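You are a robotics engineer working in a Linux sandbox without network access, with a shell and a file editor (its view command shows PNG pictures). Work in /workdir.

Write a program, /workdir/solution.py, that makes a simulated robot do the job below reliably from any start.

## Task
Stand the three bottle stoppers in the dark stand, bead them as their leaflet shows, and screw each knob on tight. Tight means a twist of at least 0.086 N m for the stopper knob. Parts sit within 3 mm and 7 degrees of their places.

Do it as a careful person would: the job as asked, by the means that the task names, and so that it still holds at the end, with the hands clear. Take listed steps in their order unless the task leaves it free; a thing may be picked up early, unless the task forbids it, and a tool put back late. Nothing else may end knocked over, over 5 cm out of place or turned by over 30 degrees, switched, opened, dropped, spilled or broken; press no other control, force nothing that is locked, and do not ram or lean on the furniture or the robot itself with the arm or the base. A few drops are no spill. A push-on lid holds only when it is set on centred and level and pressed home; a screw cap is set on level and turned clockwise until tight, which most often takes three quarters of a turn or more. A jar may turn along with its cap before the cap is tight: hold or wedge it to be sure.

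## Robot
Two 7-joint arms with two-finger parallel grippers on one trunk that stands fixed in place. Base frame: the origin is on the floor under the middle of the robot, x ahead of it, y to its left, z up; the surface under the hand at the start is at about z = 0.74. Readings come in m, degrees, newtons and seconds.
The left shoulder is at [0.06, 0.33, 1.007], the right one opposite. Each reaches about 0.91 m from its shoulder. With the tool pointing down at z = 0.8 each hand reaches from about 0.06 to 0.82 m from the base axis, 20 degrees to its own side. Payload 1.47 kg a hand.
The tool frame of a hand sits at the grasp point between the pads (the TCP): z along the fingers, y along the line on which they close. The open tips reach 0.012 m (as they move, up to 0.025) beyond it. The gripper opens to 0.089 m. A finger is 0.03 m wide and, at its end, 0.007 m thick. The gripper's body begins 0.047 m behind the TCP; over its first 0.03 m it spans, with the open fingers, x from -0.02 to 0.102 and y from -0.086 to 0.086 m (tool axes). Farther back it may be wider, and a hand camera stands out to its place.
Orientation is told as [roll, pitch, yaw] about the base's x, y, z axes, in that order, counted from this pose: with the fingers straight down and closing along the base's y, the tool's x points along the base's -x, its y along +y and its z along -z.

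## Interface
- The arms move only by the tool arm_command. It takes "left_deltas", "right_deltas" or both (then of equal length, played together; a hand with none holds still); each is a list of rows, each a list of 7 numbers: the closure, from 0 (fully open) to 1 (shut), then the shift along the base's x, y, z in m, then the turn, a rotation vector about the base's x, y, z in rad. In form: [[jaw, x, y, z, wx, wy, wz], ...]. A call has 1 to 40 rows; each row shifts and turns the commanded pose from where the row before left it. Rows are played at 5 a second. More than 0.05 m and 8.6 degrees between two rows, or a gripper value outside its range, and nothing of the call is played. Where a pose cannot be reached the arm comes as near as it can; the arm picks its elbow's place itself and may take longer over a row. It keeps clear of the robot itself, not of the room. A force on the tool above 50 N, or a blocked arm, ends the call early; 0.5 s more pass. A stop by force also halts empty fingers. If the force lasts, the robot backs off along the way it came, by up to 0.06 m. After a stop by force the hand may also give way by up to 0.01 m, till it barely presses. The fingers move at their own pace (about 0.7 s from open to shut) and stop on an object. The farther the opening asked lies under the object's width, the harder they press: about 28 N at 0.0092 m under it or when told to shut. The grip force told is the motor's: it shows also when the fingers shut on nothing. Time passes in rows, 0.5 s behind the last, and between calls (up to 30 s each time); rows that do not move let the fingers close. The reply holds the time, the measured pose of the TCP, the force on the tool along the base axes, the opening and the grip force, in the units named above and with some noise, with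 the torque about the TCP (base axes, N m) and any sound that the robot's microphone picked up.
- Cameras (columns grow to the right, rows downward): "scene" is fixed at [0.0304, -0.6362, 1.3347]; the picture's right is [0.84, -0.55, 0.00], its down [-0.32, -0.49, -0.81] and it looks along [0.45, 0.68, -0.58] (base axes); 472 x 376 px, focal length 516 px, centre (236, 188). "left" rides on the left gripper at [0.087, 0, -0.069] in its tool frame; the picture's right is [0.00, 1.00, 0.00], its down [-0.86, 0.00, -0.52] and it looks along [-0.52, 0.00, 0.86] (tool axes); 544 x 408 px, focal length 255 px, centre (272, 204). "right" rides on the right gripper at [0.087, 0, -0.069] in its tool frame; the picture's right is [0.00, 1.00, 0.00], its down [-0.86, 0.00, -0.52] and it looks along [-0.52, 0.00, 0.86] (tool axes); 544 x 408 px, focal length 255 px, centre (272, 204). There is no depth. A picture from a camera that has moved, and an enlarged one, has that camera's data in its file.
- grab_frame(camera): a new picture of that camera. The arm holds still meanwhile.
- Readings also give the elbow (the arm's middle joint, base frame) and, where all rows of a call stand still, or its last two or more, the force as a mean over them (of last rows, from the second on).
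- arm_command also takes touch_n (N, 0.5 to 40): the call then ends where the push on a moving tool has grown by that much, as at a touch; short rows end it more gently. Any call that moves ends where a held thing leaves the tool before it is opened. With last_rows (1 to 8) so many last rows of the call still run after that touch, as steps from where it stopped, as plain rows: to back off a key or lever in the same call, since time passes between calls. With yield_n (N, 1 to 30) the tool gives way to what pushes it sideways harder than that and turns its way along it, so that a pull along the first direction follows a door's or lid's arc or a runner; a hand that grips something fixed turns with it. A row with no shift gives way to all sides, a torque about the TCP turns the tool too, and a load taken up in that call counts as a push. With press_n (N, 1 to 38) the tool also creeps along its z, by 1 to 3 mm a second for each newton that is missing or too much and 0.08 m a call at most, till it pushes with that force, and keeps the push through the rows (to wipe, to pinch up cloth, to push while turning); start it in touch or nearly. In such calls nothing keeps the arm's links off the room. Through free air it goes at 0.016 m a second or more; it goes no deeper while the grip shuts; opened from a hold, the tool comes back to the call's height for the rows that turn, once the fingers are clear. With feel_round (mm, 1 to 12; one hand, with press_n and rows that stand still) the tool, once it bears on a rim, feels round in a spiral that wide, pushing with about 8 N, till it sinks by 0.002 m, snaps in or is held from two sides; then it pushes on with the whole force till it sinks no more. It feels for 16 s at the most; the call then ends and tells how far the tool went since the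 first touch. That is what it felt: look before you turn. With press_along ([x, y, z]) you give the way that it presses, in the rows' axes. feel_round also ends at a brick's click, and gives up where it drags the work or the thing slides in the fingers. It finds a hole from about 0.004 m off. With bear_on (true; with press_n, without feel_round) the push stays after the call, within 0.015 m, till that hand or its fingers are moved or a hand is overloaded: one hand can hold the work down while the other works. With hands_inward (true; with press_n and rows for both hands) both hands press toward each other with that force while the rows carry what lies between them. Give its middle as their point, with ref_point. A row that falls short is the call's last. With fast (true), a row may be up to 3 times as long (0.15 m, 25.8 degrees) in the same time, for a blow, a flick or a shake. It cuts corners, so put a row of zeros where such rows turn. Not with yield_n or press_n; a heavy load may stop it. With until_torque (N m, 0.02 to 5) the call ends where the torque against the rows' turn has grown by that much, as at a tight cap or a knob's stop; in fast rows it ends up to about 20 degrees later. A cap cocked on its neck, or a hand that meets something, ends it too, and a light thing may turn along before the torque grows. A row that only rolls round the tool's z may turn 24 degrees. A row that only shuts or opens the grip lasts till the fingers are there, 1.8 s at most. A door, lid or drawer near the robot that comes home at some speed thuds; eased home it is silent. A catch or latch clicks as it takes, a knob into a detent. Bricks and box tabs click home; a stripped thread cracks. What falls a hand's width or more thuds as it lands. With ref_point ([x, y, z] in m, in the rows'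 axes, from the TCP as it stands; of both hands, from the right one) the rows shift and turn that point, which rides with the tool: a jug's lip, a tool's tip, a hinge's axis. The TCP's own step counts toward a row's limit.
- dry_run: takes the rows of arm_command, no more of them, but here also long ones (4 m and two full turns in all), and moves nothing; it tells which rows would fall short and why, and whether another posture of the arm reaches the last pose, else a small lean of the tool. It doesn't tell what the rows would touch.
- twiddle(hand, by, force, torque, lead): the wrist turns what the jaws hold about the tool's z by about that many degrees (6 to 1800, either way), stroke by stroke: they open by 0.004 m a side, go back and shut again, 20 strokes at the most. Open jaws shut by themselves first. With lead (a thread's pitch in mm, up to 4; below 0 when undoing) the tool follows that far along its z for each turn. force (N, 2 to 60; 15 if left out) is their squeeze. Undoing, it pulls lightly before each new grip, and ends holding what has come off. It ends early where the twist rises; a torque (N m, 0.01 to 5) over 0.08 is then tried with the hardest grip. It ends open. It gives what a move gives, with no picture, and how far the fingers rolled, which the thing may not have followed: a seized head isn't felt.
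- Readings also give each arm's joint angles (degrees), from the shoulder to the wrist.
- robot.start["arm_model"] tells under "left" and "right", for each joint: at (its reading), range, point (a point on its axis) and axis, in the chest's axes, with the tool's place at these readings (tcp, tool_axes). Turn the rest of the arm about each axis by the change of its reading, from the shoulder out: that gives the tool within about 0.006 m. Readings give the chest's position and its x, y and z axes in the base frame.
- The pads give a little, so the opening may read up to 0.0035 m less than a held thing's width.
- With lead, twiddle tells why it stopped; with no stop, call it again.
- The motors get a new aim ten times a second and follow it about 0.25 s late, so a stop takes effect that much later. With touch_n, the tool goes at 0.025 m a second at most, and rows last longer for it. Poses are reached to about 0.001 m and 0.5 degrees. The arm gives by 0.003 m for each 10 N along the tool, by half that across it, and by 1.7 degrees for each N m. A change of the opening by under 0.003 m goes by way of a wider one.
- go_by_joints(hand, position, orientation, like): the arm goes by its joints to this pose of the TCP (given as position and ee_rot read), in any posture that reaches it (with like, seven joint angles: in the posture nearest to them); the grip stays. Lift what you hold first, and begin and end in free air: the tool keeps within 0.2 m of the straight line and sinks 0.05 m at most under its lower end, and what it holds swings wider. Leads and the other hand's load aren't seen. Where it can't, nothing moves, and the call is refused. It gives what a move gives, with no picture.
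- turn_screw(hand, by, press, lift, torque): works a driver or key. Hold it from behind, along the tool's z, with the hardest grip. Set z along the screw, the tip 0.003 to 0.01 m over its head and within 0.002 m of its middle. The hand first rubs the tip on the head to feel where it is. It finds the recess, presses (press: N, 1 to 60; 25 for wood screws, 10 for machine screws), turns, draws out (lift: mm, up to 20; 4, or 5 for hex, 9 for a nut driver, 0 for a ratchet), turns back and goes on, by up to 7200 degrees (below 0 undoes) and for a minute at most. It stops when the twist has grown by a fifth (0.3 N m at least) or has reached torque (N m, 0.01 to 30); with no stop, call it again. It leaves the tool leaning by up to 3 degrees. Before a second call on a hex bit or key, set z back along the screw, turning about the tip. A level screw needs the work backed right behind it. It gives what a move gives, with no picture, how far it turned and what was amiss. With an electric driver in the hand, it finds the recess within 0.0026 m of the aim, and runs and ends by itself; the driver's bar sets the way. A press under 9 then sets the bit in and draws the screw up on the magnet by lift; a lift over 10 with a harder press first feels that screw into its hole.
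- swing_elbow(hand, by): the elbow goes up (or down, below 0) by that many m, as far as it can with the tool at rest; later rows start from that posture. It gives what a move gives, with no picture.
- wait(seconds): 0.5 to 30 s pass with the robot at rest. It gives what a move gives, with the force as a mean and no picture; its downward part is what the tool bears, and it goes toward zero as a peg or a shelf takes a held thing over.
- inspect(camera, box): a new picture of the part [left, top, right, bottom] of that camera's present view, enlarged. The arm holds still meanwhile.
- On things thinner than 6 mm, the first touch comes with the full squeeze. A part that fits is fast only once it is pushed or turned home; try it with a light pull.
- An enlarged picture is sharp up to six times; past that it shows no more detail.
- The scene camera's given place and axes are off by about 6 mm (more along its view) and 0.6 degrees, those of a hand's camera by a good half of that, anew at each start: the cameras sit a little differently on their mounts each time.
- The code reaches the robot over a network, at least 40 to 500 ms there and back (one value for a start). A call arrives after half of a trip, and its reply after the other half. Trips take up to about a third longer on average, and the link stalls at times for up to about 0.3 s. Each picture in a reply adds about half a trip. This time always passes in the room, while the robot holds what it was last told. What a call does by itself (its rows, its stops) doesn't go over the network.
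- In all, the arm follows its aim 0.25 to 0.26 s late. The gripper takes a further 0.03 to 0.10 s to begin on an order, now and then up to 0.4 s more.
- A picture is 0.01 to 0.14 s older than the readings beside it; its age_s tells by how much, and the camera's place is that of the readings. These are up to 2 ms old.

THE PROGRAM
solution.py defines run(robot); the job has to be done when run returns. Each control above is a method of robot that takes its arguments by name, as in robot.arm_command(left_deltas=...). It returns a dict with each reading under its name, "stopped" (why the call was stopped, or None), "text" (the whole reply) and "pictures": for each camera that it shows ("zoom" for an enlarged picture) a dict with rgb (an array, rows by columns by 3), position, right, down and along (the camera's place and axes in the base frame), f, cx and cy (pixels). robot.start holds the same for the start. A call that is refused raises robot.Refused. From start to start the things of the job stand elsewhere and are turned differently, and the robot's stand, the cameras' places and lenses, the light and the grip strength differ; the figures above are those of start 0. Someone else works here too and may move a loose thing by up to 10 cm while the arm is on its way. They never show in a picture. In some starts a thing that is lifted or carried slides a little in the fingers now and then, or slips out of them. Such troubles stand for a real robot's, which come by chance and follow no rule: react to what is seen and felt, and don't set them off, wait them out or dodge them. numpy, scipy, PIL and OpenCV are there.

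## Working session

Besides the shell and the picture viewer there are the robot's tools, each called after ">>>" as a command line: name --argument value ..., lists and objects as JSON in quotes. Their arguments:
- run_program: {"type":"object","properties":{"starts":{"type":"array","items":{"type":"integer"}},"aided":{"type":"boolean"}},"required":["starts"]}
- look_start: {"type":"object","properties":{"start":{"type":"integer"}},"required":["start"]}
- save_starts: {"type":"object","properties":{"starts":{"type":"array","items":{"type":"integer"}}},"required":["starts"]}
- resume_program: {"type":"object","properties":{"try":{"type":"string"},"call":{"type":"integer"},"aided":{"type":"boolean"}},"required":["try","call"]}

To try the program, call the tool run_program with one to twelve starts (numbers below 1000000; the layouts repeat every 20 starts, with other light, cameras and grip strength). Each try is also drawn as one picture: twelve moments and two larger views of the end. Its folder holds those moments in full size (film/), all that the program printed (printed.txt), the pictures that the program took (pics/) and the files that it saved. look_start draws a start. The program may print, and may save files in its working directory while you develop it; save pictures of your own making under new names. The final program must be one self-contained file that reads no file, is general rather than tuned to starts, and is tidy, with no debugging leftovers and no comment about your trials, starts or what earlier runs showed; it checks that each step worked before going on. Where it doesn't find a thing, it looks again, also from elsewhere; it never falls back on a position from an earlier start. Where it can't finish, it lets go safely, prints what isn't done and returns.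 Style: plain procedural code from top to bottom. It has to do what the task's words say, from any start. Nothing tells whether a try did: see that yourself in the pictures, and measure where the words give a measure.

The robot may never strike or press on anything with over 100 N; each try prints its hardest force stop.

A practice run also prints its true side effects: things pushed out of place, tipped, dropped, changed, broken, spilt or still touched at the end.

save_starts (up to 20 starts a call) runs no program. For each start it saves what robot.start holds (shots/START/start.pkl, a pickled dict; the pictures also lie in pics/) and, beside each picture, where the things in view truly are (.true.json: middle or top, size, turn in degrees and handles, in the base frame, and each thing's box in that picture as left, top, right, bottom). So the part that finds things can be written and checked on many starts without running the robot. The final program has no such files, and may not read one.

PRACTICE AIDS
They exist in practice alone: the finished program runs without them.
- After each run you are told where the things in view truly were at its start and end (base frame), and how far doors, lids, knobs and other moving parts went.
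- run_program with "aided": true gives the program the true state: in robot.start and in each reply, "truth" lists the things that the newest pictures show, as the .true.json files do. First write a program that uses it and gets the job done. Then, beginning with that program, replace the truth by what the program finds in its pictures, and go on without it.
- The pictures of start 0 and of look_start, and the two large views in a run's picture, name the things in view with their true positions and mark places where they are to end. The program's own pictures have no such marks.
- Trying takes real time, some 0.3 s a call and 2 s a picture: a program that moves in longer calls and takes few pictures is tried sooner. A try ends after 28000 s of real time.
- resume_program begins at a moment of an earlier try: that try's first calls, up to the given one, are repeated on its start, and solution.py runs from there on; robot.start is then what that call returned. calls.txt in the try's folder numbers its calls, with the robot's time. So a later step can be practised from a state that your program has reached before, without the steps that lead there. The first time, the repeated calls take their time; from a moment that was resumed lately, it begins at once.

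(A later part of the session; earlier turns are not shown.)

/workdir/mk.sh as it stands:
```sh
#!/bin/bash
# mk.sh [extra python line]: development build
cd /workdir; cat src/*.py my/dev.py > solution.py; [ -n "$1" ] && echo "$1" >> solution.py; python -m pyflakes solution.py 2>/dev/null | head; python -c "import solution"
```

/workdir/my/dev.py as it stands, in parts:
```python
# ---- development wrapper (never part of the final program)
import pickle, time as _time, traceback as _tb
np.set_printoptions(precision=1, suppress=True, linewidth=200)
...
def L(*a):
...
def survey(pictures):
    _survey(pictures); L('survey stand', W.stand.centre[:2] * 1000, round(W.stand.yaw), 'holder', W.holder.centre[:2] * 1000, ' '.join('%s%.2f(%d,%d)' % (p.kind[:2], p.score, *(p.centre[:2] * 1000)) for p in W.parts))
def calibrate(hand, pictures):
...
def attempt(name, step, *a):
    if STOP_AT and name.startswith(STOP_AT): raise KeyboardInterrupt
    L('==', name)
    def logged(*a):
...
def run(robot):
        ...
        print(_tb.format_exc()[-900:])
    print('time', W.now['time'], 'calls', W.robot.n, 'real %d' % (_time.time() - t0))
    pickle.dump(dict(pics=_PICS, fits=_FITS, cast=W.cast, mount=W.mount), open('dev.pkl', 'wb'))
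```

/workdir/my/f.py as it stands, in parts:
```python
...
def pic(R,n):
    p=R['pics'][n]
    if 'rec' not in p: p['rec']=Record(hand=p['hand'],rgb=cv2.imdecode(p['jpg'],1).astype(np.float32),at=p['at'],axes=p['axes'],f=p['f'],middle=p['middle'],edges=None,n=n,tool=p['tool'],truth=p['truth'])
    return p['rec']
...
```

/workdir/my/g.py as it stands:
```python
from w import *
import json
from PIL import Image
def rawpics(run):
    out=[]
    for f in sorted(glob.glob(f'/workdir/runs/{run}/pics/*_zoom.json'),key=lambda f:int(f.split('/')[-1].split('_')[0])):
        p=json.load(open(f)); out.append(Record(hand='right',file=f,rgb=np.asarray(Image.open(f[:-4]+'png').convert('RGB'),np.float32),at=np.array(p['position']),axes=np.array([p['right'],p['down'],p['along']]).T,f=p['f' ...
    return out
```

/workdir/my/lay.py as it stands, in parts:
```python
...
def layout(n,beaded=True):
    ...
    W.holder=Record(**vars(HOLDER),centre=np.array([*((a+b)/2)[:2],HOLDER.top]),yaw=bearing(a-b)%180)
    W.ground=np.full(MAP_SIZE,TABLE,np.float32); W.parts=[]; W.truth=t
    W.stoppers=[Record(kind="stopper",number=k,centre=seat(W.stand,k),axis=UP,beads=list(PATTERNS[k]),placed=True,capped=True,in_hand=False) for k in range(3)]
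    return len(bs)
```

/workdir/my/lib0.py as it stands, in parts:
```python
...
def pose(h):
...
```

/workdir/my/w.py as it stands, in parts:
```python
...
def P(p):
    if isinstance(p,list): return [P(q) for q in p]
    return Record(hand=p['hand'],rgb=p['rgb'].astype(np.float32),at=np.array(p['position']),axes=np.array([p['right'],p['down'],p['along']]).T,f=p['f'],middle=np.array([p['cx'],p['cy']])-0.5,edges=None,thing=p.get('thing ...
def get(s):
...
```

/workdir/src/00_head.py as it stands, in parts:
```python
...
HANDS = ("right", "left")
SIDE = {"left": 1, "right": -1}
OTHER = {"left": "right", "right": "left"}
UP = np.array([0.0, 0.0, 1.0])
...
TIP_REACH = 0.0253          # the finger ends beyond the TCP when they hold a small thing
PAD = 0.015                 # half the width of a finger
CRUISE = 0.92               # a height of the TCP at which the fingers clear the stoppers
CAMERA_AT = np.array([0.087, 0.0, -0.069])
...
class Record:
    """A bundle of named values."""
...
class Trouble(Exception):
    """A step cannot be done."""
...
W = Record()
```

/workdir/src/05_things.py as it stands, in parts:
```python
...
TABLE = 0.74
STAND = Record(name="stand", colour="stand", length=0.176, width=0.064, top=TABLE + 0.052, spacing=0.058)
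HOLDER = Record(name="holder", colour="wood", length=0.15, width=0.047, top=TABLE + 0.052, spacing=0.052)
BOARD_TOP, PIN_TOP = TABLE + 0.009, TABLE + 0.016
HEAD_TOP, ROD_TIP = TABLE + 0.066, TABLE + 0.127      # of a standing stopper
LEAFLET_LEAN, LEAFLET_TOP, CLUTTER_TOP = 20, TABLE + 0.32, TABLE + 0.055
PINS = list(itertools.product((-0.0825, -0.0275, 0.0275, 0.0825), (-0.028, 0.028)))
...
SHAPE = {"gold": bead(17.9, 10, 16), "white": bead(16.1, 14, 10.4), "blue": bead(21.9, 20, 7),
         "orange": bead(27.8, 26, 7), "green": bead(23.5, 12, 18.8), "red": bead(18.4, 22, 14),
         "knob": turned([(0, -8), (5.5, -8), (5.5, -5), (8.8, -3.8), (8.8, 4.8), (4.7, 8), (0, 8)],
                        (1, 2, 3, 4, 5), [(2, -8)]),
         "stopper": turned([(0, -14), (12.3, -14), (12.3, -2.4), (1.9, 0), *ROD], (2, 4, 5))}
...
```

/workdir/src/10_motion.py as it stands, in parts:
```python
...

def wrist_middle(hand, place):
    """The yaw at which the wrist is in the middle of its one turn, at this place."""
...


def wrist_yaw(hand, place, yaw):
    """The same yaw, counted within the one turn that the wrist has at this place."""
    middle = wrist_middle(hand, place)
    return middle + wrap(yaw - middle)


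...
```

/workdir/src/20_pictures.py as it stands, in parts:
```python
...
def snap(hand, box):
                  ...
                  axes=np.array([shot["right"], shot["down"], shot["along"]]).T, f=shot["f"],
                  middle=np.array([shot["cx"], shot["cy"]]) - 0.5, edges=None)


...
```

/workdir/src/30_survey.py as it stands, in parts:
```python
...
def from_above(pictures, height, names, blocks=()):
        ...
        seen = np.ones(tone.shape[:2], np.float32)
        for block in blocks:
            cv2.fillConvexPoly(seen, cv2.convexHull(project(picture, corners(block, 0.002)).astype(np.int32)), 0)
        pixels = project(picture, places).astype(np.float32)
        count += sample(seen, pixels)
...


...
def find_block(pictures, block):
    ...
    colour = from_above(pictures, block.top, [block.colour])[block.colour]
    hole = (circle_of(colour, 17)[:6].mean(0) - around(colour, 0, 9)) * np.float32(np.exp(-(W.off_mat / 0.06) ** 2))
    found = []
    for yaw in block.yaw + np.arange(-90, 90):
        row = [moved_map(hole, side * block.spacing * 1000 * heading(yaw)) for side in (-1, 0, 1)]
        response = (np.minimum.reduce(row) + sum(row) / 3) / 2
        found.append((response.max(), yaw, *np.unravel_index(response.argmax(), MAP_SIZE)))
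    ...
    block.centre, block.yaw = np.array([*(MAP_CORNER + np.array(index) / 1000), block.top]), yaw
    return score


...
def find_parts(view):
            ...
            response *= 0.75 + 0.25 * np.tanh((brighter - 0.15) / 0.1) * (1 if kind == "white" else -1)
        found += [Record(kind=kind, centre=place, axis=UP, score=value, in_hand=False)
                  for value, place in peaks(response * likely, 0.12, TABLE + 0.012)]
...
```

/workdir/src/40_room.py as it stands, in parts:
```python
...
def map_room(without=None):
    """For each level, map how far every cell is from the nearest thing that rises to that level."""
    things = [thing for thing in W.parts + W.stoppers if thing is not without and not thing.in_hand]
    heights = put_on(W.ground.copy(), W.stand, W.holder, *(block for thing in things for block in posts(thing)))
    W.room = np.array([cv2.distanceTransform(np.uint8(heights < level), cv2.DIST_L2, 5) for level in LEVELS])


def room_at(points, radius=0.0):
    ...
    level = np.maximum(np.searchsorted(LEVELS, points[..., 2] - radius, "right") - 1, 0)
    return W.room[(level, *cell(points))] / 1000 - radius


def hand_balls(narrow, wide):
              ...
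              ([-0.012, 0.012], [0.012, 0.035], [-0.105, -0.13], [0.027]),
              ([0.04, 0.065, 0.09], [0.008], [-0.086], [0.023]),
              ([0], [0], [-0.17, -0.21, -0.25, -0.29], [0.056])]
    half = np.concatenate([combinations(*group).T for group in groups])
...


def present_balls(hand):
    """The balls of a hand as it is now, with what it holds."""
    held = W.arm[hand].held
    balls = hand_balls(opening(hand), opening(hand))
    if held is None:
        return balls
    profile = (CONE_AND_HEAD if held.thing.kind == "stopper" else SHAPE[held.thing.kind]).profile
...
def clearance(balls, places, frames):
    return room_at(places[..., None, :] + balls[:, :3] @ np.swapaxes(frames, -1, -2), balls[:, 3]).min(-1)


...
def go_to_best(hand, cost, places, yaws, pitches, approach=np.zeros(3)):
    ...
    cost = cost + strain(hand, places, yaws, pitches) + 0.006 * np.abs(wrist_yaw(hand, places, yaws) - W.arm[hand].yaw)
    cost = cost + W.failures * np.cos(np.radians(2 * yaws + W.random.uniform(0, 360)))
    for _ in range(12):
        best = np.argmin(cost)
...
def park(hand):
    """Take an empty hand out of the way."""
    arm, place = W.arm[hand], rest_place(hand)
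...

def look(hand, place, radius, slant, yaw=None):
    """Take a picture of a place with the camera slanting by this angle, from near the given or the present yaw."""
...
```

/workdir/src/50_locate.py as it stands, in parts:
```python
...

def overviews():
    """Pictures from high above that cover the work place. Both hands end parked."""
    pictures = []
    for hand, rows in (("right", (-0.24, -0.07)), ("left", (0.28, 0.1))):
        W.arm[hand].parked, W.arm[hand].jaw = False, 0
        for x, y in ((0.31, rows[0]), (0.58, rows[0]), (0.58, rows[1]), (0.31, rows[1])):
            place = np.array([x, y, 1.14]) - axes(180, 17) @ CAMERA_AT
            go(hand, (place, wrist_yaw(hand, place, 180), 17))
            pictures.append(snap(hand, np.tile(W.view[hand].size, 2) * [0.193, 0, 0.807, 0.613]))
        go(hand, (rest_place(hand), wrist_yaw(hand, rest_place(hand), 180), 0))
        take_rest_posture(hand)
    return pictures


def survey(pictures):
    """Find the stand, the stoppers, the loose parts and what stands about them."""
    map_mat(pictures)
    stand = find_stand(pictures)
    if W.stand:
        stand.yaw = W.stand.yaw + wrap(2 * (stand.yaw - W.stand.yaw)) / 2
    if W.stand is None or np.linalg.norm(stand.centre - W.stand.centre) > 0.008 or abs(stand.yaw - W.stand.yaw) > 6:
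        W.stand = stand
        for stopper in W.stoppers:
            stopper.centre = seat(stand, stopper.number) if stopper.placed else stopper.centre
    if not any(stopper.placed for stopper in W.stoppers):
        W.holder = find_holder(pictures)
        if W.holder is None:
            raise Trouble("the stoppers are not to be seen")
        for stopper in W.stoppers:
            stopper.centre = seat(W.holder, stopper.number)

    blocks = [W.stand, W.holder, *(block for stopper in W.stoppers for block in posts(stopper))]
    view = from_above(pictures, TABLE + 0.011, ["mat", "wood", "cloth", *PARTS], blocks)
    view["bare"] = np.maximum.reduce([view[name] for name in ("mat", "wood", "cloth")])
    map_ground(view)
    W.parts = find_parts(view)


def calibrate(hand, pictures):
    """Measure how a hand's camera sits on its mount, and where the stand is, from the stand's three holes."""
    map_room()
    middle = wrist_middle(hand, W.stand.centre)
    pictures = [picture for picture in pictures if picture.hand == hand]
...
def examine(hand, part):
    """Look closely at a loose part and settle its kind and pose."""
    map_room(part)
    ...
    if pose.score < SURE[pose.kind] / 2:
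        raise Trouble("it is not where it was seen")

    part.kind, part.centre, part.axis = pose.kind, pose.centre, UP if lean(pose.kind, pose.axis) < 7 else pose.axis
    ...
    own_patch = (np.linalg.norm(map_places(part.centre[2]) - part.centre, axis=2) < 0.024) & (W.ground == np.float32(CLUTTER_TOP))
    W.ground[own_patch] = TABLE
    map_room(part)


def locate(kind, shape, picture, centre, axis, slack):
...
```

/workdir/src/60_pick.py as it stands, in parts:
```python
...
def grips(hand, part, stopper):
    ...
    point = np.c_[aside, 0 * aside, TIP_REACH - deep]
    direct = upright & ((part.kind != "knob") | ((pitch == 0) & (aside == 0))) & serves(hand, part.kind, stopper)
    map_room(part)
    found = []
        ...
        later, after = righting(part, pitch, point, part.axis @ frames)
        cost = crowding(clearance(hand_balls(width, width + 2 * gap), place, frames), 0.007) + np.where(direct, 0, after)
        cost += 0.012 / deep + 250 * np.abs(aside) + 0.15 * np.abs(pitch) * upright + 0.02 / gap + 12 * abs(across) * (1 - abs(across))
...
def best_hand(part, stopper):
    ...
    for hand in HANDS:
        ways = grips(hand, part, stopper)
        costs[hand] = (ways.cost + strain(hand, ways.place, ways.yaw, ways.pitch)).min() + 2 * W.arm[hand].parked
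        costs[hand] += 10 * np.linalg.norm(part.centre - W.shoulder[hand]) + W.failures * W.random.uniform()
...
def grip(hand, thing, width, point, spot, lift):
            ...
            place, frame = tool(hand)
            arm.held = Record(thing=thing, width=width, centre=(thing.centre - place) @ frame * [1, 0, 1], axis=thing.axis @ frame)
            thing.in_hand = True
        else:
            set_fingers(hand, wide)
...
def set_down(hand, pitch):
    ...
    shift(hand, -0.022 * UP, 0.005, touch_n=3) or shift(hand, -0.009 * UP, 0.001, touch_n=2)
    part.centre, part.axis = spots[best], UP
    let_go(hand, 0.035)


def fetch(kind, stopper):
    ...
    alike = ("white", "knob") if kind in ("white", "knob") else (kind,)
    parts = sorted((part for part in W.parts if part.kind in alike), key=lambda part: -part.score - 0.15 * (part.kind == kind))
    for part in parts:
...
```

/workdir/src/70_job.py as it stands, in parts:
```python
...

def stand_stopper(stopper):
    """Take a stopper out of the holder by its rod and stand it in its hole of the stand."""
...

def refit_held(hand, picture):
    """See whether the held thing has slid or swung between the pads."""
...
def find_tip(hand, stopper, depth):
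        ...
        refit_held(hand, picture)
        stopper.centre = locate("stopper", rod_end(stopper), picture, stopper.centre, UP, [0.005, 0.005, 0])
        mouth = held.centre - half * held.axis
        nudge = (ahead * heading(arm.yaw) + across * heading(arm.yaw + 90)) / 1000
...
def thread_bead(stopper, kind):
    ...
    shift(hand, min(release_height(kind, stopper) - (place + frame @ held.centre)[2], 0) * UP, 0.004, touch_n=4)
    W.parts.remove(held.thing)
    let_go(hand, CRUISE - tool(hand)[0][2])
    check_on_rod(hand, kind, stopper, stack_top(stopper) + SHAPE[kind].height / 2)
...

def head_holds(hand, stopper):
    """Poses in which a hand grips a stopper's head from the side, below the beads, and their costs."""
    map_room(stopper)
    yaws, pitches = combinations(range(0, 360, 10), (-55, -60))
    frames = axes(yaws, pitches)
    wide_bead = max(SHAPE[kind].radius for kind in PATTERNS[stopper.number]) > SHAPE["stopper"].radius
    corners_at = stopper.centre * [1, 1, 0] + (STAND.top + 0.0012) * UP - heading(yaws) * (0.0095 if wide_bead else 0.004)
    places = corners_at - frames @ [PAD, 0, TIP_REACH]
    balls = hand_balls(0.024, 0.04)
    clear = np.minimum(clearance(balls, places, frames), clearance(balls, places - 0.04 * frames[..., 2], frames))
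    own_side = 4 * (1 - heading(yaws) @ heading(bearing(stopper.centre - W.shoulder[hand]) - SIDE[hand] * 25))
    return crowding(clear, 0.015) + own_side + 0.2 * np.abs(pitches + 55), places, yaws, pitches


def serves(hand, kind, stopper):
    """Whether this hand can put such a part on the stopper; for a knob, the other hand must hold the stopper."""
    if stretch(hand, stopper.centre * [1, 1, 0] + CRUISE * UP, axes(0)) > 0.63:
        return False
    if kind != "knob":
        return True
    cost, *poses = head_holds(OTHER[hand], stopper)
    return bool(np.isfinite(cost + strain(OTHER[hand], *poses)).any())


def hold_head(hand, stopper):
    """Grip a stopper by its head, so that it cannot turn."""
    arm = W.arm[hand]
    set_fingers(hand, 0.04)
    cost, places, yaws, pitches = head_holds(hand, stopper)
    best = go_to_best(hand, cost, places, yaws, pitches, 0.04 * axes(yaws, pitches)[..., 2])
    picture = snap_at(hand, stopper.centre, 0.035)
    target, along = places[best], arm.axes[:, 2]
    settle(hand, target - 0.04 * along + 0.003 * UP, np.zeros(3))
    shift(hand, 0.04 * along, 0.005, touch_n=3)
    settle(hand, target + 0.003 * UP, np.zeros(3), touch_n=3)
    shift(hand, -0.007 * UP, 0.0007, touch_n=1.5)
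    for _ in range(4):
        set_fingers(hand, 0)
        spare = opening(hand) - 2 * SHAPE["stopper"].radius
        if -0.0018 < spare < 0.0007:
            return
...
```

```bash
cd /workdir && python - <<'E'
def sub(p,old,new):
    s=open(p).read(); assert s.count(old)==1,(p,old,s.count(old)); open(p,'w').write(s.replace(old,new))
def cut(p,a,b,new):
    s=open(p).read(); i=s.index(a); j=s.index(b,i) if b else len(s); open(p,'w').write(s[:i]+new+s[j:])

p='src/30_survey.py'
sub(p,'''    hole = (circle_of(colour, 17)[:6].mean(0) - around(colour, 0, 9)) * np.float32(np.exp(-(W.off_mat / 0.06) ** 2))
''','''    hole = circle_of(colour, 17)[:6].mean(0) - around(colour, 0, 9)
    likely = np.float32(np.exp(-(W.off_mat / 0.025) ** 2))
''')
sub(p,"response = (np.minimum.reduce(row) + sum(row) / 3) / 2","response = likely * (np.minimum.reduce(row) + sum(row) / 3) / 2")
sub(p,"    return score\n","")
sub(p,'''        for block in blocks:
            cv2.fillConvexPoly(seen, cv2.convexHull(project(picture, corners(block, 0.002)).astype(np.int32)), 0)
''','''        for points in picture.hidden + [corners(block, 0.002) for block in blocks]:
            cv2.fillConvexPoly(seen, cv2.convexHull(project(picture, points).astype(np.int32)), 0)
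''')
sub(p,"axis=UP, score=value, in_hand=False)","axis=UP, score=value)")
sub('src/20_pictures.py',"- 0.5, edges=None)","- 0.5, edges=None, hidden=[])")

p='src/40_room.py'
sub(p,'''    things = [thing for thing in W.parts + W.stoppers if thing is not without and not thing.in_hand]
    heights = put_on(W.ground.copy(), W.stand, W.holder, *(block for thing in things for block in posts(thing)))
    W.room = np.array([cv2.distanceTransform(np.uint8(heights < level), cv2.DIST_L2, 5) for level in LEVELS])
''','''    blocks = [block for thing in W.things if thing is not without for block in posts(thing)]
    heights = put_on(W.ground.copy(), W.stand, W.holder, *blocks)
    W.room = np.array([np.float16(cv2.distanceTransform(np.uint8(heights < level), cv2.DIST_L2, 5).clip(0, 200)) for level in LEVELS])
''')
sub(p,"return W.room[(level, *cell(points))] / 1000 - radius","return np.float32(W.room[(level, *cell(points))]) / 1000 - radius")
sub(p,'''              ([0.04, 0.065, 0.09], [0.008], [-0.086], [0.023]),
''','''              ([-0.043], [0.009], [-0.09, -0.112], [0.014]),
              ([0.045, 0.067, 0.09], [0.008], [-0.088], [0.023]),
              ([0.055], [0], [-0.115], [0.014]),
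''')
sub(p,'''    return room_at(places[..., None, :] + balls[:, :3] @ np.swapaxes(frames, -1, -2), balls[:, 3]).min(-1)
''','''    """For each pose of a hand, the least room that any of its balls has."""
    batches = [slice(first, first + 500) for first in range(0, len(places), 500)]
    return np.concatenate([room_at(places[batch, None] + balls[:, :3] @ frames[batch].transpose(0, 2, 1), balls[:, 3]).min(1)
                           for batch in batches])
''')
sub(p,"    cost = cost + W.failures * np.cos(np.radians(2 * yaws + W.random.uniform(0, 360)))\n",
"    cost = cost + 1.5 * W.failures * sum(np.cos(np.radians(angle + W.random.uniform(0, 360))) for angle in (2 * yaws, 9 * pitches))\n")
sub(p,'''    """Take an empty hand out of the way."""''','''    """Take a hand out of the way."""''')
sub(p,'''def look(hand,''','''def make_way(hand):
    """Park the other hand, and this one too if its arm has wound itself far from the rest posture."""
    park(OTHER[hand])
    if np.abs(W.now[hand + "_joint angles"])[[0, 2]].max() > 60:
        park(hand)


def look(hand,''')

p='src/50_locate.py'
cut(p,'def overviews','def calibrate','''def overviews():
    """Pictures from high above that cover the work place. Both hands begin and end parked."""
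    pictures = []
    for hand, rows in (("right", (-0.24, -0.07)), ("left", (0.28, 0.1))):
        arm = W.arm[hand]
        arm.jaw = arm.jaw if arm.held else 0
        for x, y in ((0.31, rows[0]), (0.58, rows[0]), (0.58, rows[1]), (0.31, rows[1])):
            place = np.array([x, y, 1.14]) - axes(180, 17) @ CAMERA_AT + W.failures * W.random.uniform(-0.005, 0.005, 3)
            go(hand, (place, wrist_yaw(hand, place, 180), 17))
            pictures.append(snap(hand, np.tile(W.view[hand].size, 2) * [0.193, 0, 0.807, 0.613]))
            if arm.held:
                load = combinations((-0.017, 0.017), (-0.024, 0.024), (0, present_balls(hand)[:, 2].max() + 0.005)).T
                pictures[-1].hidden = [place + load @ arm.axes.T]
        go(hand, (rest_place(hand), wrist_yaw(hand, rest_place(hand), 180), 0))
        take_rest_posture(hand)
    return pictures


def survey(pictures):
    """Find the stand, the stoppers, the loose parts and what stands about them."""
    map_mat(pictures)
    find_block(pictures, W.stand)
    find_block(pictures, W.holder)
    stoppers = [stopper for stopper in W.stoppers if carrier(stopper) is None]
    for stopper in stoppers:
        stopper.centre = seat(W.stand if stopper.placed else W.holder, stopper.number)

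    blocks = [W.stand, W.holder, *(block for stopper in stoppers for block in posts(stopper))]
    view = from_above(pictures, TABLE + 0.011, ["mat", "wood", "cloth", *PARTS], blocks)
    view["bare"] = np.maximum.reduce([view[name] for name in ("mat", "wood", "cloth")])
    map_ground(view)
    W.things = stoppers + find_parts(view)
    map_room()


''')
sub(p,'''    map_room()
    middle = wrist_middle''','''    middle = wrist_middle''')
sub(p,'"""Look closely at a loose part and settle its kind and pose."""','"""Look closely at a loose part and settle its kind and pose. Returns whether it is there."""')
sub(p,'''        raise Trouble("it is not where it was seen")
''','''        return False
''')
sub(p,'''    W.ground[own_patch] = TABLE
    map_room(part)
''','''    W.ground[own_patch] = TABLE
    map_room(part)
    return True
''')
s=open(p).read(); open(p,'w').write(s+'''

def find_stopper(hand, stopper):
    """Look at a standing stopper and settle its place."""
    map_room(stopper)
    picture = look(hand, stopper.centre + 0.025 * UP, 0.045, 30)
    stopper.centre = locate("stopper", rod_end(stopper), picture, stopper.centre, UP, [0.009, 0.009, 0])
''')

p='src/10_motion.py'
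sub(p,'''def wrist_middle(''','''def carrier(thing):
    """The hand that holds a thing, or None."""
    return next((hand for hand, arm in W.arm.items() if arm.held and arm.held.thing is thing), None)


def wrist_middle(''')

p='src/60_pick.py'
sub(p,'''    direct = upright & ((part.kind != "knob") | ((pitch == 0) & (aside == 0))) & serves(hand, part.kind, stopper)
''','''    serving = {either: serving_cost(either, part.kind, stopper) for either in HANDS}
    direct = upright & ((part.kind != "knob") | ((pitch == 0) & (aside == 0))) & (serving[hand] < serving[OTHER[hand]] + 6)
''')
sub(p,"np.where(direct, 0, after)","np.where(direct, serving[hand], after + min(serving.values()))")
sub(p,"costs[hand] = (ways.cost + strain(hand, ways.place, ways.yaw, ways.pitch)).min() + 2 * W.arm[hand].parked","costs[hand] = min((ways.cost + strain(hand, ways.place, ways.yaw, ways.pitch)).min(), 100) + 2 * W.arm[hand].parked")
sub(p,"            thing.in_hand = True\n","            W.things.remove(thing)\n")
sub(p,'''    held = W.arm[hand].held
    set_fingers(hand, held.width + 0.01)
    held.thing.in_hand = False
''','''    set_fingers(hand, W.arm[hand].held.width + 0.01)
''')
sub(p,'''    part.centre, part.axis = spots[best], UP
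''','''    part.centre, part.axis = spots[best], UP
    W.things.append(part)
''')
cut(p,'    parts = sorted((part for part in W.parts','            ways = grips(hand','''    parts = sorted((part for part in W.things if part.kind in alike), key=lambda part: -part.score - 0.15 * (part.kind == kind))
    for part in parts:
        for _ in range(5):
            hand = best_hand(part, stopper)
            make_way(hand)
            there = examine(hand, part)
            if not there and not W.failures:
                raise Trouble("it is not where it was seen")
            if not there or part.kind != kind:
                break
            if best_hand(part, stopper) != hand:
                hand = OTHER[hand]
                make_way(hand)
                examine(hand, part)
''')

p='src/70_job.py'
cut(p,'def stand_stopper','def refit_held','''def draw_stopper(stopper):
    """Draw a stopper out of the holder by its rod, and return the hand that has it."""
    spot, point = 0.031 * UP, 0.015 * UP
    yaws, pitches = combinations(range(0, 360, 10), (0, 10, 20))
    frames = axes(yaws, pitches)
    costs = {hand: 0.2 * pitches + strain(hand, stopper.centre + spot - frames @ point + 0.085 * UP, yaws, pitches) for hand in HANDS}
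    hand = min(HANDS, key=lambda hand: costs[hand].min() + 2 * W.arm[hand].parked + W.failures * W.random.uniform()
               + 10 * max(np.linalg.norm(place - W.shoulder[hand]) for place in (seat(W.stand, stopper.number), stopper.centre)))
    make_way(hand)
    find_stopper(hand, stopper)
    places = stopper.centre + spot - frames @ point
    set_fingers(hand, 0.02)
    go_to_best(hand, costs[hand] + crowding(clearance(hand_balls(0, 0.02), places, frames), 0.015), places, yaws, pitches, -0.055 * UP)
    grip(hand, stopper, 0.0038, point, spot, 0.055)
    shift(hand, 0.025 * UP, 0.01)
    return hand


def sink_stopper(hand, block):
    """Stand the held stopper in its hole of the stand or the holder."""
    arm, held = W.arm[hand], W.arm[hand].held
    stopper = held.thing
    home = seat(block, stopper.number)
    yaws = np.arange(0, 360, 10)
    frames = axes(yaws, arm.pitch)
    places = home - frames @ held.centre
    go_to_best(hand, crowding(clearance(hand_balls(0, 0.02), places, frames), 0.015), places, yaws, arm.pitch, -0.075 * UP)
    picture = snap_at(hand, home + 0.02 * UP, 0.045)
    mouth = locate("hole", HOLE, picture, home * [1, 1, 0] + (block.top - 0.0008) * UP, UP, [0.007, 0.007, 0])
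    refit_held(hand, picture)
    settle(hand, mouth + 0.009 * UP, held.centre - 0.059 * held.axis)
    shift(hand, -0.045 * UP, 0.005, touch_n=5) or shift(hand, -0.014 * UP, 0.0015, touch_n=4)
    place, frame = tool(hand)
    if (place + frame @ held.centre)[2] > HEAD_TOP + 0.012:
        shift(hand, 0.06 * UP, 0.01)
        raise Trouble("it does not go into the hole")
    stopper.centre, stopper.placed = mouth * [1, 1, 0] + HEAD_TOP * UP, block is W.stand
    W.things.append(stopper)
    let_go(hand, 0.055)


def stand_stopper(stopper):
    """Move a stopper from the holder to the stand, and see that it stands there."""
    hand = carrier(stopper) or min(HANDS, key=lambda hand: np.linalg.norm(stopper.centre - W.shoulder[hand]))
    if not stopper.placed:
        hand = carrier(stopper) or draw_stopper(stopper)
        sink_stopper(hand, W.stand)
    find_stopper(hand, stopper)


''')
sub(p,"    W.parts.remove(held.thing)\n    let_go","    let_go")
sub(p,"stopper.centre, UP, [0.005, 0.005, 0])\n        mouth","stopper.centre, UP, [0.006, 0.006, 0])\n        mouth")
cut(p,'def head_holds',None,'''def head_holds(hand, stopper):
    """Poses in which a hand grips a stopper's head, below the beads and from its own side, and their costs."""
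    map_room(stopper)
    sides, pitches = combinations(range(-20, 151, 5), (-55, -60))
    yaws = -SIDE[hand] * sides
    frames = axes(yaws, pitches)
    wide_bead = max(SHAPE[kind].radius for kind in PATTERNS[stopper.number]) > SHAPE["stopper"].radius
    corners_at = stopper.centre * [1, 1, 0] + (STAND.top + 0.0012) * UP - heading(yaws) * (0.0095 if wide_bead else 0.004)
    places = corners_at - frames @ [PAD, 0, TIP_REACH]
    balls = hand_balls(0.024, 0.04)
    clear = np.minimum(clearance(balls, places, frames), clearance(balls, places - 0.04 * frames[..., 2], frames))
    return crowding(clear, 0.012) + 0.04 * np.abs(sides - 80) + 0.2 * np.abs(pitches + 55), places, yaws, pitches


def serving_cost(hand, kind, stopper):
    """The cost of putting a part on a stopper with this hand; for a knob, the other hand must hold the stopper."""
    cost = strain(hand, stopper.centre * [1, 1, 0] + CRUISE * UP, wrist_middle(hand, stopper.centre), 0)
    if kind == "knob":
        holds, *poses = head_holds(OTHER[hand], stopper)
        cost = cost + (holds + strain(OTHER[hand], *poses)).min()
    return float(cost)


def hold_head(hand, stopper):
    """Grip a stopper by its head, so that it cannot turn."""
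    arm = W.arm[hand]
    set_fingers(hand, 0.04)
    find_stopper(hand, stopper)
    cost, places, yaws, pitches = head_holds(hand, stopper)
    best = go_to_best(hand, cost, places, yaws, pitches, 0.04 * axes(yaws, pitches)[..., 2])
    target, along = places[best] + 0.003 * UP, arm.axes[:, 2]
    settle(hand, target - 0.04 * along, np.zeros(3))
    shift(hand, 0.04 * along, 0.005, touch_n=3)
    settle(hand, target, np.zeros(3), touch_n=3)
    shift(hand, -0.007 * UP, 0.0007, touch_n=1.5)
    for _ in range(4):
        set_fingers(hand, 0)
        spare = opening(hand) - 2 * SHAPE["stopper"].radius
        if -0.0018 < spare < 0.0007:
            return
        set_fingers(hand, 0.04)
        shift(hand, -np.sign(spare) * 0.0018 * heading(arm.yaw))
    raise Trouble("the other hand does not get hold of the head")


def stroke(hand, stopper):
    """The yaws at which a clockwise stroke of the wrist over this stopper begins and ends."""
    return wrist_middle(hand, stopper.centre) + np.array([135, -135])


def roll(hand, to_yaw, step, **options):
    """Turn the hand about its own axis. Returns why it was stopped, or None."""
    arm = W.arm[hand]
    count = max(1, int(np.ceil(abs(to_yaw - arm.yaw) / step)))
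    turn = -arm.axes[:, 2] * np.radians(to_yaw - arm.yaw) / count
    return play(hand, [[arm.jaw, 0, 0, 0, *turn.tolist()]] * count, **options)


def start_thread(hand, stopper):
    """Set the held knob on the rod's tip and turn it, and try by a light pull that the thread holds it."""
    arm, held = W.arm[hand], W.arm[hand].held
    first, last = stroke(hand, stopper)
    over_rod(hand, stopper, first)
    find_tip(hand, stopper, 0.0018)
    middle = arm.place + arm.axes @ held.centre
    poses = [(middle - axes(yaw) @ held.centre, yaw, 0) for yaw in np.linspace(arm.yaw, last, 36)[1:]]
    play(hand, rows_to(hand, poses, 0.04, 8.4)[::2], until_torque=0.1)
    if not shift(hand, 0.004 * UP, 0.0007, touch_n=3):
        raise Trouble("the thread did not catch")
    stopper.capped = True
    let_go(hand, 0.03)


def find_knob(hand, stopper):
    """Look from two sides at the knob on a stopper, and return its middle."""
    place = stopper.centre * [1, 1, 0] + (KNOB_SEATED + 0.002) * UP
    pictures = [look(hand, place, 0.028, 30, yaw) for yaw in sorted(stroke(hand, stopper), key=lambda yaw: abs(yaw - W.arm[hand].yaw))]
    seen = fit(SHAPE["knob"], pictures, place, [UP], 0.004)
    if seen.score < SURE["knob"] / 2:
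        raise Trouble("the knob is not on the rod")
    return seen.centre


def tighten(hand, stopper):
    """Turn the knob stroke by stroke, until it stands a twist well over the one asked for without turning on."""
    arm, width = W.arm[hand], 2 * SHAPE["knob"].radius
    first, last = stroke(hand, stopper)
    set_fingers(hand, width + 0.009)
    place = find_knob(hand, stopper) * [1, 1, 0] + (KNOB_SEATED - 0.0045 + TIP_REACH) * UP
    go(hand, (place + 0.03 * UP, first, 0))
    settle(hand, place + 0.03 * UP, np.zeros(3))
    if shift(hand, -0.028 * UP, 0.005, touch_n=4):
        raise Trouble("the fingers do not pass the knob")
    stops = 0
    for _ in range(16):
        if arm.yaw < last + 90:
            roll(hand, first, 23)
        go(hand, (arm.place, arm.yaw, 0))
        settle(hand, place, np.zeros(3))
        set_fingers(hand, 0)
        if abs(opening(hand) - width) > 0.003:
            raise Trouble("the fingers miss the knob")
        before = arm.yaw
        stopped = roll(hand, last, 4, until_torque=TIGHT) if stops else roll(hand, last, 23, until_torque=TIGHT / 2)
        stops = stops + 1 if stopped and "torque" in stopped else 0
        set_fingers(hand, width + 0.009)
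        if stops >= 3 and before - arm.yaw < 12:
            shift(hand, 0.03 * UP, 0.01)
            return
    raise Trouble("the knob does not get tight")


def screw_knob(stopper):
    """Screw a knob onto a stopper with one hand while the other holds the stopper."""
    hand = min(HANDS, key=lambda hand: serving_cost(hand, "knob", stopper)) if stopper.capped else fetch("knob", stopper)
    park(hand)
    hold_head(OTHER[hand], stopper)
    if not stopper.capped:
        start_thread(hand, stopper)
    tighten(hand, stopper)
    if find_knob(hand, stopper)[2] > KNOB_SEATED + 0.002:
        raise Trouble("the knob has not come down onto the beads")
    withdraw()


def prepare():
    """Find everything and calibrate both hand cameras."""
    pictures = overviews()
    for hand in HANDS:
        measure_cast(hand, [picture for picture in pictures if picture.hand == hand])
    survey(pictures)
    for hand in HANDS:
        calibrate(hand, pictures)
    survey(pictures)


def withdraw():
    """Park both hands, last one that holds a stopper's head. They keep what they carry and let go of all else."""
    for hand in sorted(HANDS, key=lambda hand: -W.arm[hand].pitch):
        arm = W.arm[hand]
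        if arm.pitch < -50:
            set_fingers(hand, 0.04)
            shift(hand, 0.004 * UP - 0.045 * arm.axes[:, 2], 0.01)
        elif arm.jaw == 1 and not arm.held:
            set_fingers(hand, opening(hand) + 0.01)
        map_room()
        park(hand)


def put_down(kinds):
    """Put down what the hands carry, if it is of these kinds: a stopper in the holder, a part on the mat."""
    for hand, arm in W.arm.items():
        if arm.held and arm.held.thing.kind in kinds:
            if arm.held.thing.kind == "stopper":
                sink_stopper(hand, W.holder)
            else:
                set_down(hand, arm.held.pitch)
            park(hand)


def attempt(name, step, *arguments):
    """Do a step; after a failure, look at everything anew and try again. Returns whether it is done."""
    for W.failures in range(5):
        try:
            if W.failures:
                withdraw()
                survey(overviews())
                put_down(PARTS)
            step(*arguments)
            return True
        except Trouble as trouble:
            print(f"{name}: {trouble}")
    return False


def finish():
    withdraw()
    put_down(SHAPE)


def run(robot):
    W.robot, W.now, W.random = robot, dict(robot.start), np.random.default_rng(0)
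    W.arm = {hand: Record(jaw=0, yaw=0, held=None) for hand in HANDS}
    W.shoulder = {hand: np.add(robot.start["arm_model"][hand]["point"][0], robot.start["chest position"]) for hand in HANDS}
    W.view = {hand: Record(size=np.array(shot["rgb"].shape[1::-1]), f=shot["f"]) for hand, shot in robot.start["pictures"].items()}
    W.mount, W.cast = {hand: np.zeros(6) for hand in HANDS}, {}
    W.stand, W.holder = Record(**vars(STAND), yaw=90), Record(**vars(HOLDER), yaw=90)
    W.stoppers = [Record(kind="stopper", number=number, axis=UP, beads=[], placed=False, capped=False) for number in range(3)]
    steps = [("finding the things", prepare)]
    steps += [(f"standing stopper {stopper.number + 1}", stand_stopper, stopper) for stopper in W.stoppers]
    steps += [(f"{PATTERNS[stopper.number][level]} bead on stopper {stopper.number + 1}", thread_bead, stopper, PATTERNS[stopper.number][level])
              for level in range(4) for stopper in W.stoppers if level < len(PATTERNS[stopper.number])]
    steps += [(f"knob on stopper {stopper.number + 1}", screw_knob, stopper) for stopper in W.stoppers]
    for hand in reversed(HANDS):
        take_rest_posture(hand)
    for done, step in enumerate(steps):
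        if not attempt(*step):
            print("Not done:", ", ".join(name for name, *_ in steps[done:]))
            attempt("letting go", finish)
            return
''')
sub('src/60_pick.py',"axis=thing.axis @ frame)","axis=thing.axis @ frame, pitch=arm.pitch)")
sub('src/05_things.py',"HEAD_TOP, ROD_TIP = TABLE + 0.066, TABLE + 0.127      # of a standing stopper\n","HEAD_TOP, ROD_TIP, KNOB_SEATED = TABLE + 0.066, TABLE + 0.127, TABLE + 0.128      # of a standing stopper\nTIGHT = 0.14        # N m; the twist given to a knob, well over the 0.086 that is asked for\n")
sub('my/dev.py',"for p in W.parts))","for p in W.things if p.kind != 'stopper'))")
sub('my/dev.py',"'real %d' % (_time.time() - t0))","'real %d' % (_time.time() - t0), 'MB', resource.getrusage(0).ru_maxrss // 1024)")
sub('my/dev.py',"import pickle,","import resource, pickle,")
sub('my/dev.py',"L('==', name)","L('==', name, 'MB', resource.getrusage(0).ru_maxrss // 1024)")
sub('my/w.py',"edges=None,thing","edges=None,hidden=[],thing")
sub('my/f.py',"edges=None,n=n","edges=None,hidden=[],n=n")
sub('my/g.py',"edges=None)","edges=None,hidden=[])")
sub('my/lay.py',"W.parts=[]; ","")
sub('my/lay.py',"    return len(bs)","    W.things=list(W.stoppers)\n    return len(bs)")
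E
./mk.sh; cd my; cat > h2.py <<'E'
from lay import *
for n in range(20):
    layout(n); o=[]
    for s in W.stoppers:
        q=[]
        for h in HANDS:
            c,pl,y,p=head_holds(h,s); c=c+strain(h,pl,y,p); b=c.argmin()
            q.append('%s:%4.1f@%4d'%(h[0],serving_cost(OTHER[h],'knob',s),-SIDE[h]*y[b]))
        o.append(' '.join(q))
    print('%2d'%n,' | '.join(o))
E
python h2.py
```

```text
 0 r: 4.0@  -5 l: 0.2@  85 | r: 4.6@ -10 l: 4.6@   5 | r: 0.1@  80 l: 3.6@ -10
 1 r: 3.8@ -15 l: 0.3@  85 | r: 4.2@  -5 l: 3.8@   0 | r: 0.0@  80 l: 3.8@ -15
 2 r: 4.0@ -20 l: 0.0@  80 | r: 4.0@  -5 l: 5.7@   0 | r: 0.0@  80 l: 3.6@ -10
 3 r: 3.0@   5 l: 0.4@  90 | r: 5.5@  70 l: 2.6@ 130 | r: 0.0@  80 l: 2.2@ 125
 4 r: 3.8@ -15 l: 0.0@  80 | r: 3.8@   5 l: 3.8@   0 | r: 0.4@  90 l: 3.8@ -15
 5 r: 4.0@ -20 l: 0.2@  85 | r: 4.6@  -5 l: 4.2@   0 | r: 0.0@  80 l: 3.6@ -10
 6 r: 1.0@ 105 l: 1.0@ 105 | r: 1.2@  90 l: 1.8@  90 | r: 2.6@  90 l: 2.6@  15
 7 r: 1.2@ 110 l: 0.8@ 100 | r: 1.2@  95 l: 1.3@  85 | r: 1.5@  95 l: 1.9@  90
 8 r: 3.8@ -15 l: 0.0@  80 | r: 3.8@   0 l: 5.1@   0 | r: 0.2@  85 l: 3.8@ -15
 9 r: 4.2@ -20 l: 0.0@  80 | r: 3.8@ -10 l: 6.0@  10 | r: 0.0@  80 l: 3.4@  -5
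10 r: 3.8@   0 l: 0.0@  80 | r: 4.0@   0 l: 5.8@   0 | r: 0.2@  85 l: 3.6@ -10
11 r: 3.8@ -15 l: 0.0@  80 | r: 3.6@   0 l: 4.9@   0 | r: 0.2@  85 l: 3.8@ -15
12 r: 4.0@ -20 l: 0.0@  80 | r: 4.0@  -5 l: 6.0@   0 | r: 0.0@  80 l: 3.6@ -10
13 r: 3.6@ -10 l: 0.0@  80 | r: 4.5@   0 l: 4.6@ -10 | r: 0.0@  80 l: 4.0@ -20
14 r: 3.2@   5 l: 0.0@  80 | r: 3.8@  10 l: 4.2@ -10 | r: 0.4@  90 l: 4.2@ -10
15 r: 3.8@ -15 l: 0.2@  85 | r: 4.4@  -5 l: 3.8@   0 | r: 0.0@  80 l: 3.8@ -15
16 r: 1.2@ 100 l: 0.6@  95 | r: 1.3@ 100 l: 0.4@  80 | r: 2.3@ 100 l: 1.0@  85
17 r: 3.8@ -15 l: 0.1@  80 | r: 4.7@   0 l: 4.0@   0 | r: 0.0@  80 l: 3.8@ -15
18 r: 4.2@ -10 l: 0.8@  80 | r: 4.2@ -10 l: 7.1@   5 | r: 0.2@  85 l: 3.6@ -10
19 r: 4.0@ -20 l: 0.2@  85 | r: 4.0@ -10 l: 3.8@   0 | r: 0.0@  80 l: 3.4@  -5
```

```bash
cd /workdir && python - <<'E'
def sub(p,old,new):
    s=open(p).read(); assert s.count(old)==1,(p,old,s.count(old)); open(p,'w').write(s.replace(old,new))
sub('src/70_job.py',"        map_room()\n        park(hand)","        park(hand)")
E
./mk.sh
```

```text
(no output)
```

>>> run_program --starts '[120,123,128,137]' --aided true

```text
start 120: the program ran to its end; ended at 1603 s after 1000 calls; force stops 0; side effects: none; picture: runs/022_start120/film.png
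truly, at the start (base frame, m): dark stopper stand middle [0.391, -0.024, 0.766], turned -98.0 degrees; bottle stopper middle [0.486, 0.039, 0.807], turned -94.0 degrees; gold disc bead middle [0.302, 0.132, 0.745], turned -10.0 degrees; blue ball bead middle [0.333, -0.27, 0.75], turned 160.0 degrees; gold disc bead middle [0.427, 0.276, 0.754], turned 28.0 degrees; white ball bead middle [0.442, -0.264, 0.747], turned -90.0 degrees; bottle stopper middle [0.482, -0.013, 0.807], turned -94.0 degrees; white ball bead middle [0.312, -0.085, 0.747], turned 117.0 degrees; orange ball bead middle [0.552, -0.178, 0.753], turned 108.0 degrees; bottle stopper middle [0.479, -0.065, 0.807], turned -94.0 degrees; green ring bead middle [0.297, -0.006, 0.746], turned -90.0 degrees; gold disc bead middle [0.3, 0.2, 0.745], turned -123.0 degrees; red barrel bead middle [0.422, -0.192, 0.76], turned 138.0 degrees; gold disc bead middle [0.24, 0.04, 0.745], turned 37.0 degrees; stopper knob middle [0.573, -0.064, 0.748], turned 5.0 degrees; stopper knob middle [0.237, -0.017, 0.748], turned 79.0 degrees
truly, at the end (base frame, m): dark stopper stand middle [0.389, -0.048, 0.766], turned -101.0 degrees; bottle stopper middle [0.401, 0.01, 0.807], turned -99.0 degrees; gold disc bead middle [0.401, 0.009, 0.811], turned -14.0 degrees; blue ball bead middle [0.401, 0.01, 0.826], turned 155.0 degrees; gold disc bead middle [0.379, -0.105, 0.855], turned 42.0 degrees; white ball bead middle [0.388, -0.048, 0.813], turned -65.0 degrees; bottle stopper middle [0.389, -0.048, 0.807], turned -72.0 degrees; white ball bead middle [0.388, -0.048, 0.853], turned 141.0 degrees; orange ball bead middle [0.389, -0.047, 0.833], turned 93.0 degrees; white ball bead middle [0.401, 0.01, 0.853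], turned 80.0 degrees; bottle stopper middle [0.379, -0.104, 0.807], turned -98.0 degrees; green ring bead middle [0.379, -0.104, 0.812], turned -117.0 degrees; gold disc bead middle [0.401, 0.01, 0.841], turned -126.0 degrees; red barrel bead middle [0.379, -0.104, 0.839], turned 103.0 degrees; gold disc bead middle [0.379, -0.104, 0.823], turned 40.0 degrees; stopper knob middle [0.401, 0.01, 0.868], turned 100.0 degrees
knob on stopper 2: the knob does not get tight
knob on stopper 2: the stopper is not where it should be
knob on stopper 2: the stopper is not where it should be
knob on stopper 2: the stopper is not where it should be
knob on stopper 2: the stopper is not where it should be
Not done: knob on stopper 2, knob on stopper 3
time 1603.4 calls 1000 real 3651 MB 415

start 123: the program ran to its end; ended at 2259 s after 1556 calls; force stops 0; side effects: none; picture: runs/022_start123/film.png
truly, at the start (base frame, m): dark stopper stand middle [0.414, 0.0, 0.766], turned -34.0 degrees; bottle stopper middle [0.605, 0.023, 0.807], turned -80.0 degrees; gold disc bead middle [0.507, 0.184, 0.754], turned -13.0 degrees; blue ball bead middle [0.612, 0.135, 0.75], turned -21.0 degrees; gold disc bead middle [0.543, 0.081, 0.745], turned 133.0 degrees; white ball bead middle [0.555, -0.182, 0.747], turned 67.0 degrees; bottle stopper middle [0.614, -0.028, 0.807], turned -80.0 degrees; white ball bead middle [0.654, 0.268, 0.747], turned -68.0 degrees; orange ball bead middle [0.34, -0.226, 0.762], turned 104.0 degrees; white ball bead middle [0.548, 0.018, 0.747], turned 97.0 degrees; bottle stopper middle [0.623, -0.079, 0.807], turned -80.0 degrees; green ring bead middle [0.339, -0.115, 0.751], turned -166.0 degrees; gold disc bead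 middle [0.398, 0.111, 0.745], turned -88.0 degrees; red barrel bead middle [0.394, -0.058, 0.75], turned 19.0 degrees; gold disc bead middle [0.415, -0.274, 0.745], turned 73.0 degrees; stopper knob middle [0.655, -0.167, 0.748], turned 64.0 degrees
truly, at the end (base frame, m): dark stopper stand middle [0.425, 0.004, 0.766], turned -37.0 degrees; bottle stopper middle [0.378, 0.039, 0.807], turned -84.0 degrees; gold disc bead middle [0.471, -0.032, 0.855], turned -21.0 degrees; blue ball bead middle [0.378, 0.038, 0.826], turned -33.0 degrees; gold disc bead middle [0.471, -0.031, 0.823], turned -172.0 degrees; white ball bead middle [0.426, 0.004, 0.853], turned 65.0 degrees; bottle stopper middle [0.425, 0.004, 0.807], turned -82.0 degrees; white ball bead middle [0.426, 0.004, 0.813], turned -76.0 degrees; orange ball bead middle [0.426, 0.004, 0.833], turned 88.0 degrees; white ball bead middle [0.378, 0.038, 0.853], turned 118.0 degrees; bottle stopper middle [0.471, -0.031, 0.807], turned -81.0 degrees; green ring bead middle [0.471, -0.031, 0.812], turned 0.0 degrees; gold disc bead middle [0.378, 0.038, 0.811], turned -64.0 degrees; red barrel bead middle [0.471, -0.032, 0.839], turned 49.0 degrees; gold disc bead middle [0.378, 0.039, 0.841], turned 57.0 degrees; stopper knob middle [0.378, 0.039, 0.868], turned 57.0 degrees
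green bead on stopper 3: no clear pose is in reach
red bead on stopper 3: no clear pose is in reach
red bead on stopper 3: no clear pose is in reach
knob on stopper 1: the knob does not get tight
knob on stopper 1: the knob does not get tight
knob on stopper 1: the knob does not get tight
knob on stopper 1: the knob does not get tight
knob on stopper 1: the knob is not on the rod
Not done: knob on stopper 1, knob on stopper 2, knob on stopper 3
time 2258.9 calls 1556 real 5544 MB 433

start 128: the program ran to its end; ended at 2240 s after 1450 calls; force stops 0; side effects: none; picture: runs/022_start128/film.png
truly, at the start (base frame, m): dark stopper stand middle [0.45, 0.059, 0.766], turned -91.0 degrees; bottle stopper middle [0.55, 0.114, 0.807], turned -73.0 degrees; gold disc bead middle [0.26, 0.245, 0.745], turned 96.0 degrees; blue ball bead middle [0.508, -0.203, 0.75], turned -163.0 degrees; gold disc bead middle [0.635, 0.238, 0.745], turned -137.0 degrees; white ball bead middle [0.33, 0.027, 0.747], turned 39.0 degrees; bottle stopper middle [0.566, 0.064, 0.807], turned -73.0 degrees; white ball bead middle [0.283, 0.041, 0.747], turned -72.0 degrees; orange ball bead middle [0.434, -0.203, 0.753], turned -68.0 degrees; white ball bead middle [0.259, 0.208, 0.747], turned -73.0 degrees; bottle stopper middle [0.581, 0.015, 0.807], turned -73.0 degrees; green ring bead middle [0.307, -0.099, 0.746], turned 70.0 degrees; gold disc bead middle [0.358, 0.349, 0.745], turned -129.0 degrees; red barrel bead middle [0.368, 0.104, 0.751], turned 102.0 degrees; gold disc bead middle [0.658, -0.078, 0.745], turned 16.0 degrees; stopper knob middle [0.602, -0.097, 0.749], turned -82.0 degrees
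truly, at the end (base frame, m): dark stopper stand middle [0.456, 0.058, 0.766], turned -95.0 degrees; bottle stopper middle [0.461, 0.116, 0.807], turned -90.0 degrees; gold disc bead middle [0.45, 0.0, 0.855], turned 113.0 degrees; blue ball bead middle [0.461, 0.116, 0.826], turned 178.0 degrees; gold disc bead middle [0.45, 0.001, 0.823], turned 122.0 degrees; white ball bead middle [0.456, 0.059, 0.853], turned 36.0 degrees; bottle stopper middle [0.456, 0.059, 0.807], turned -79.0 degrees; orange ball bead middle [0.456, 0.059, 0.833], turned -70.0 degrees; white ball bead middle [0.46, 0.116, 0.853], turned -83.0 degrees; bottle stopper middle [0.45, 0.0, 0.807], turned -80.0 degrees; green ring bead middle [0.45, 0.001, 0.812], turned 44.0 degrees; gold disc bead middle [0.461, 0.116, 0.811], turned -142.0 degrees; red barrel bead middle [0.45, 0.0, 0.839], turned 109.0 degrees; gold disc bead middle [0.461, 0.116, 0.841], turned 17.0 degrees; stopper knob middle [0.602, -0.097, 0.749], turned -82.0 degrees; stopper knob middle [0.461, 0.116, 0.868], turned -36.0 degrees
white bead on stopper 2: the white is not where it should be
white bead on stopper 1: none was found
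knob on stopper 1: the thread did not catch
knob on stopper 1: the knob does not get tight
knob on stopper 1: the knob does not get tight
knob on stopper 1: the knob does not get tight
knob on stopper 1: the knob does not get tight
Not done: knob on stopper 1, knob on stopper 2, knob on stopper 3
time 2239.7 calls 1450 real 5391 MB 430

start 137: the program ran to its end; ended at 2532 s after 1573 calls; force stops 0; side effects: none; picture: runs/022_start137/film.png
truly, at the start (base frame, m): dark stopper stand middle [0.457, -0.027, 0.766], turned -89.0 degrees; bottle stopper middle [0.6, 0.052, 0.807], turned -92.0 degrees; gold disc bead middle [0.563, 0.116, 0.745], turned -33.0 degrees; blue ball bead middle [0.449, -0.178, 0.759], turned 37.0 degrees; gold disc bead middle [0.563, 0.243, 0.745], turned -88.0 degrees; white ball bead middle [0.389, -0.061, 0.747], turned -127.0 degrees; bottle stopper middle [0.598, 0.0, 0.807], turned -92.0 degrees; white ball bead middle [0.381, 0.018, 0.747], turned -2.0 degrees; orange ball bead middle [0.291, -0.086, 0.753], turned 69.0 degrees; white ball bead middle [0.347, -0.024, 0.747], turned 122.0 degrees; bottle stopper middle [0.596, -0.052, 0.807], turned -92.0 degrees; green ring bead middle [0.525, -0.081, 0.746], turned -180.0 degrees; gold disc bead middle [0.366, 0.074, 0.745], turned 96.0 degrees; red barrel bead middle [0.3, -0.271, 0.751], turned -131.0 degrees; gold disc bead middle [0.372, -0.278, 0.745], turned 122.0 degrees; stopper knob middle [0.439, -0.256, 0.749], turned -10.0 degrees
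truly, at the end (base frame, m): dark stopper stand middle [0.466, -0.032, 0.766], turned -96.0 degrees; bottle stopper middle [0.472, 0.025, 0.807], turned -145.0 degrees; gold disc bead middle [0.46, -0.09, 0.823], turned -22.0 degrees; blue ball bead middle [0.472, 0.026, 0.826], turned -17.0 degrees; gold disc bead middle [0.472, 0.026, 0.841], turned -122.0 degrees; white ball bead middle [0.471, 0.025, 0.853], turned 175.0 degrees; bottle stopper middle [0.466, -0.033, 0.807], turned -101.0 degrees; white ball bead middle [0.466, -0.033, 0.813], turned -42.0 degrees; orange ball bead middle [0.466, -0.032, 0.833], turned 34.0 degrees; white ball bead middle [0.466, -0.032, 0.853], turned 98.0 degrees; bottle stopper middle [0.46, -0.09, 0.807], turned -103.0 degrees; green ring bead middle [0.46, -0.09, 0.812], turned 158.0 degrees; gold disc bead middle [0.472, 0.025, 0.811], turned 55.0 degrees; stopper knob middle [0.439, -0.256, 0.749], turned -10.0 degrees; stopper knob middle [0.472, 0.025, 0.868], turned 6.0 degrees; stopper knob middle [0.596, 0.194, 0.748], turned 174.0 degrees
knob on stopper 1: the knob does not get tight
knob on stopper 1: the knob does not get tight
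knob on stopper 1: the knob does not get tight
knob on stopper 1: the knob does not get tight
knob on stopper 1: the knob does not get tight
Not done: knob on stopper 1, knob on stopper 2, knob on stopper 3
time 2531.9 calls 1573 real 6932 MB 419
```

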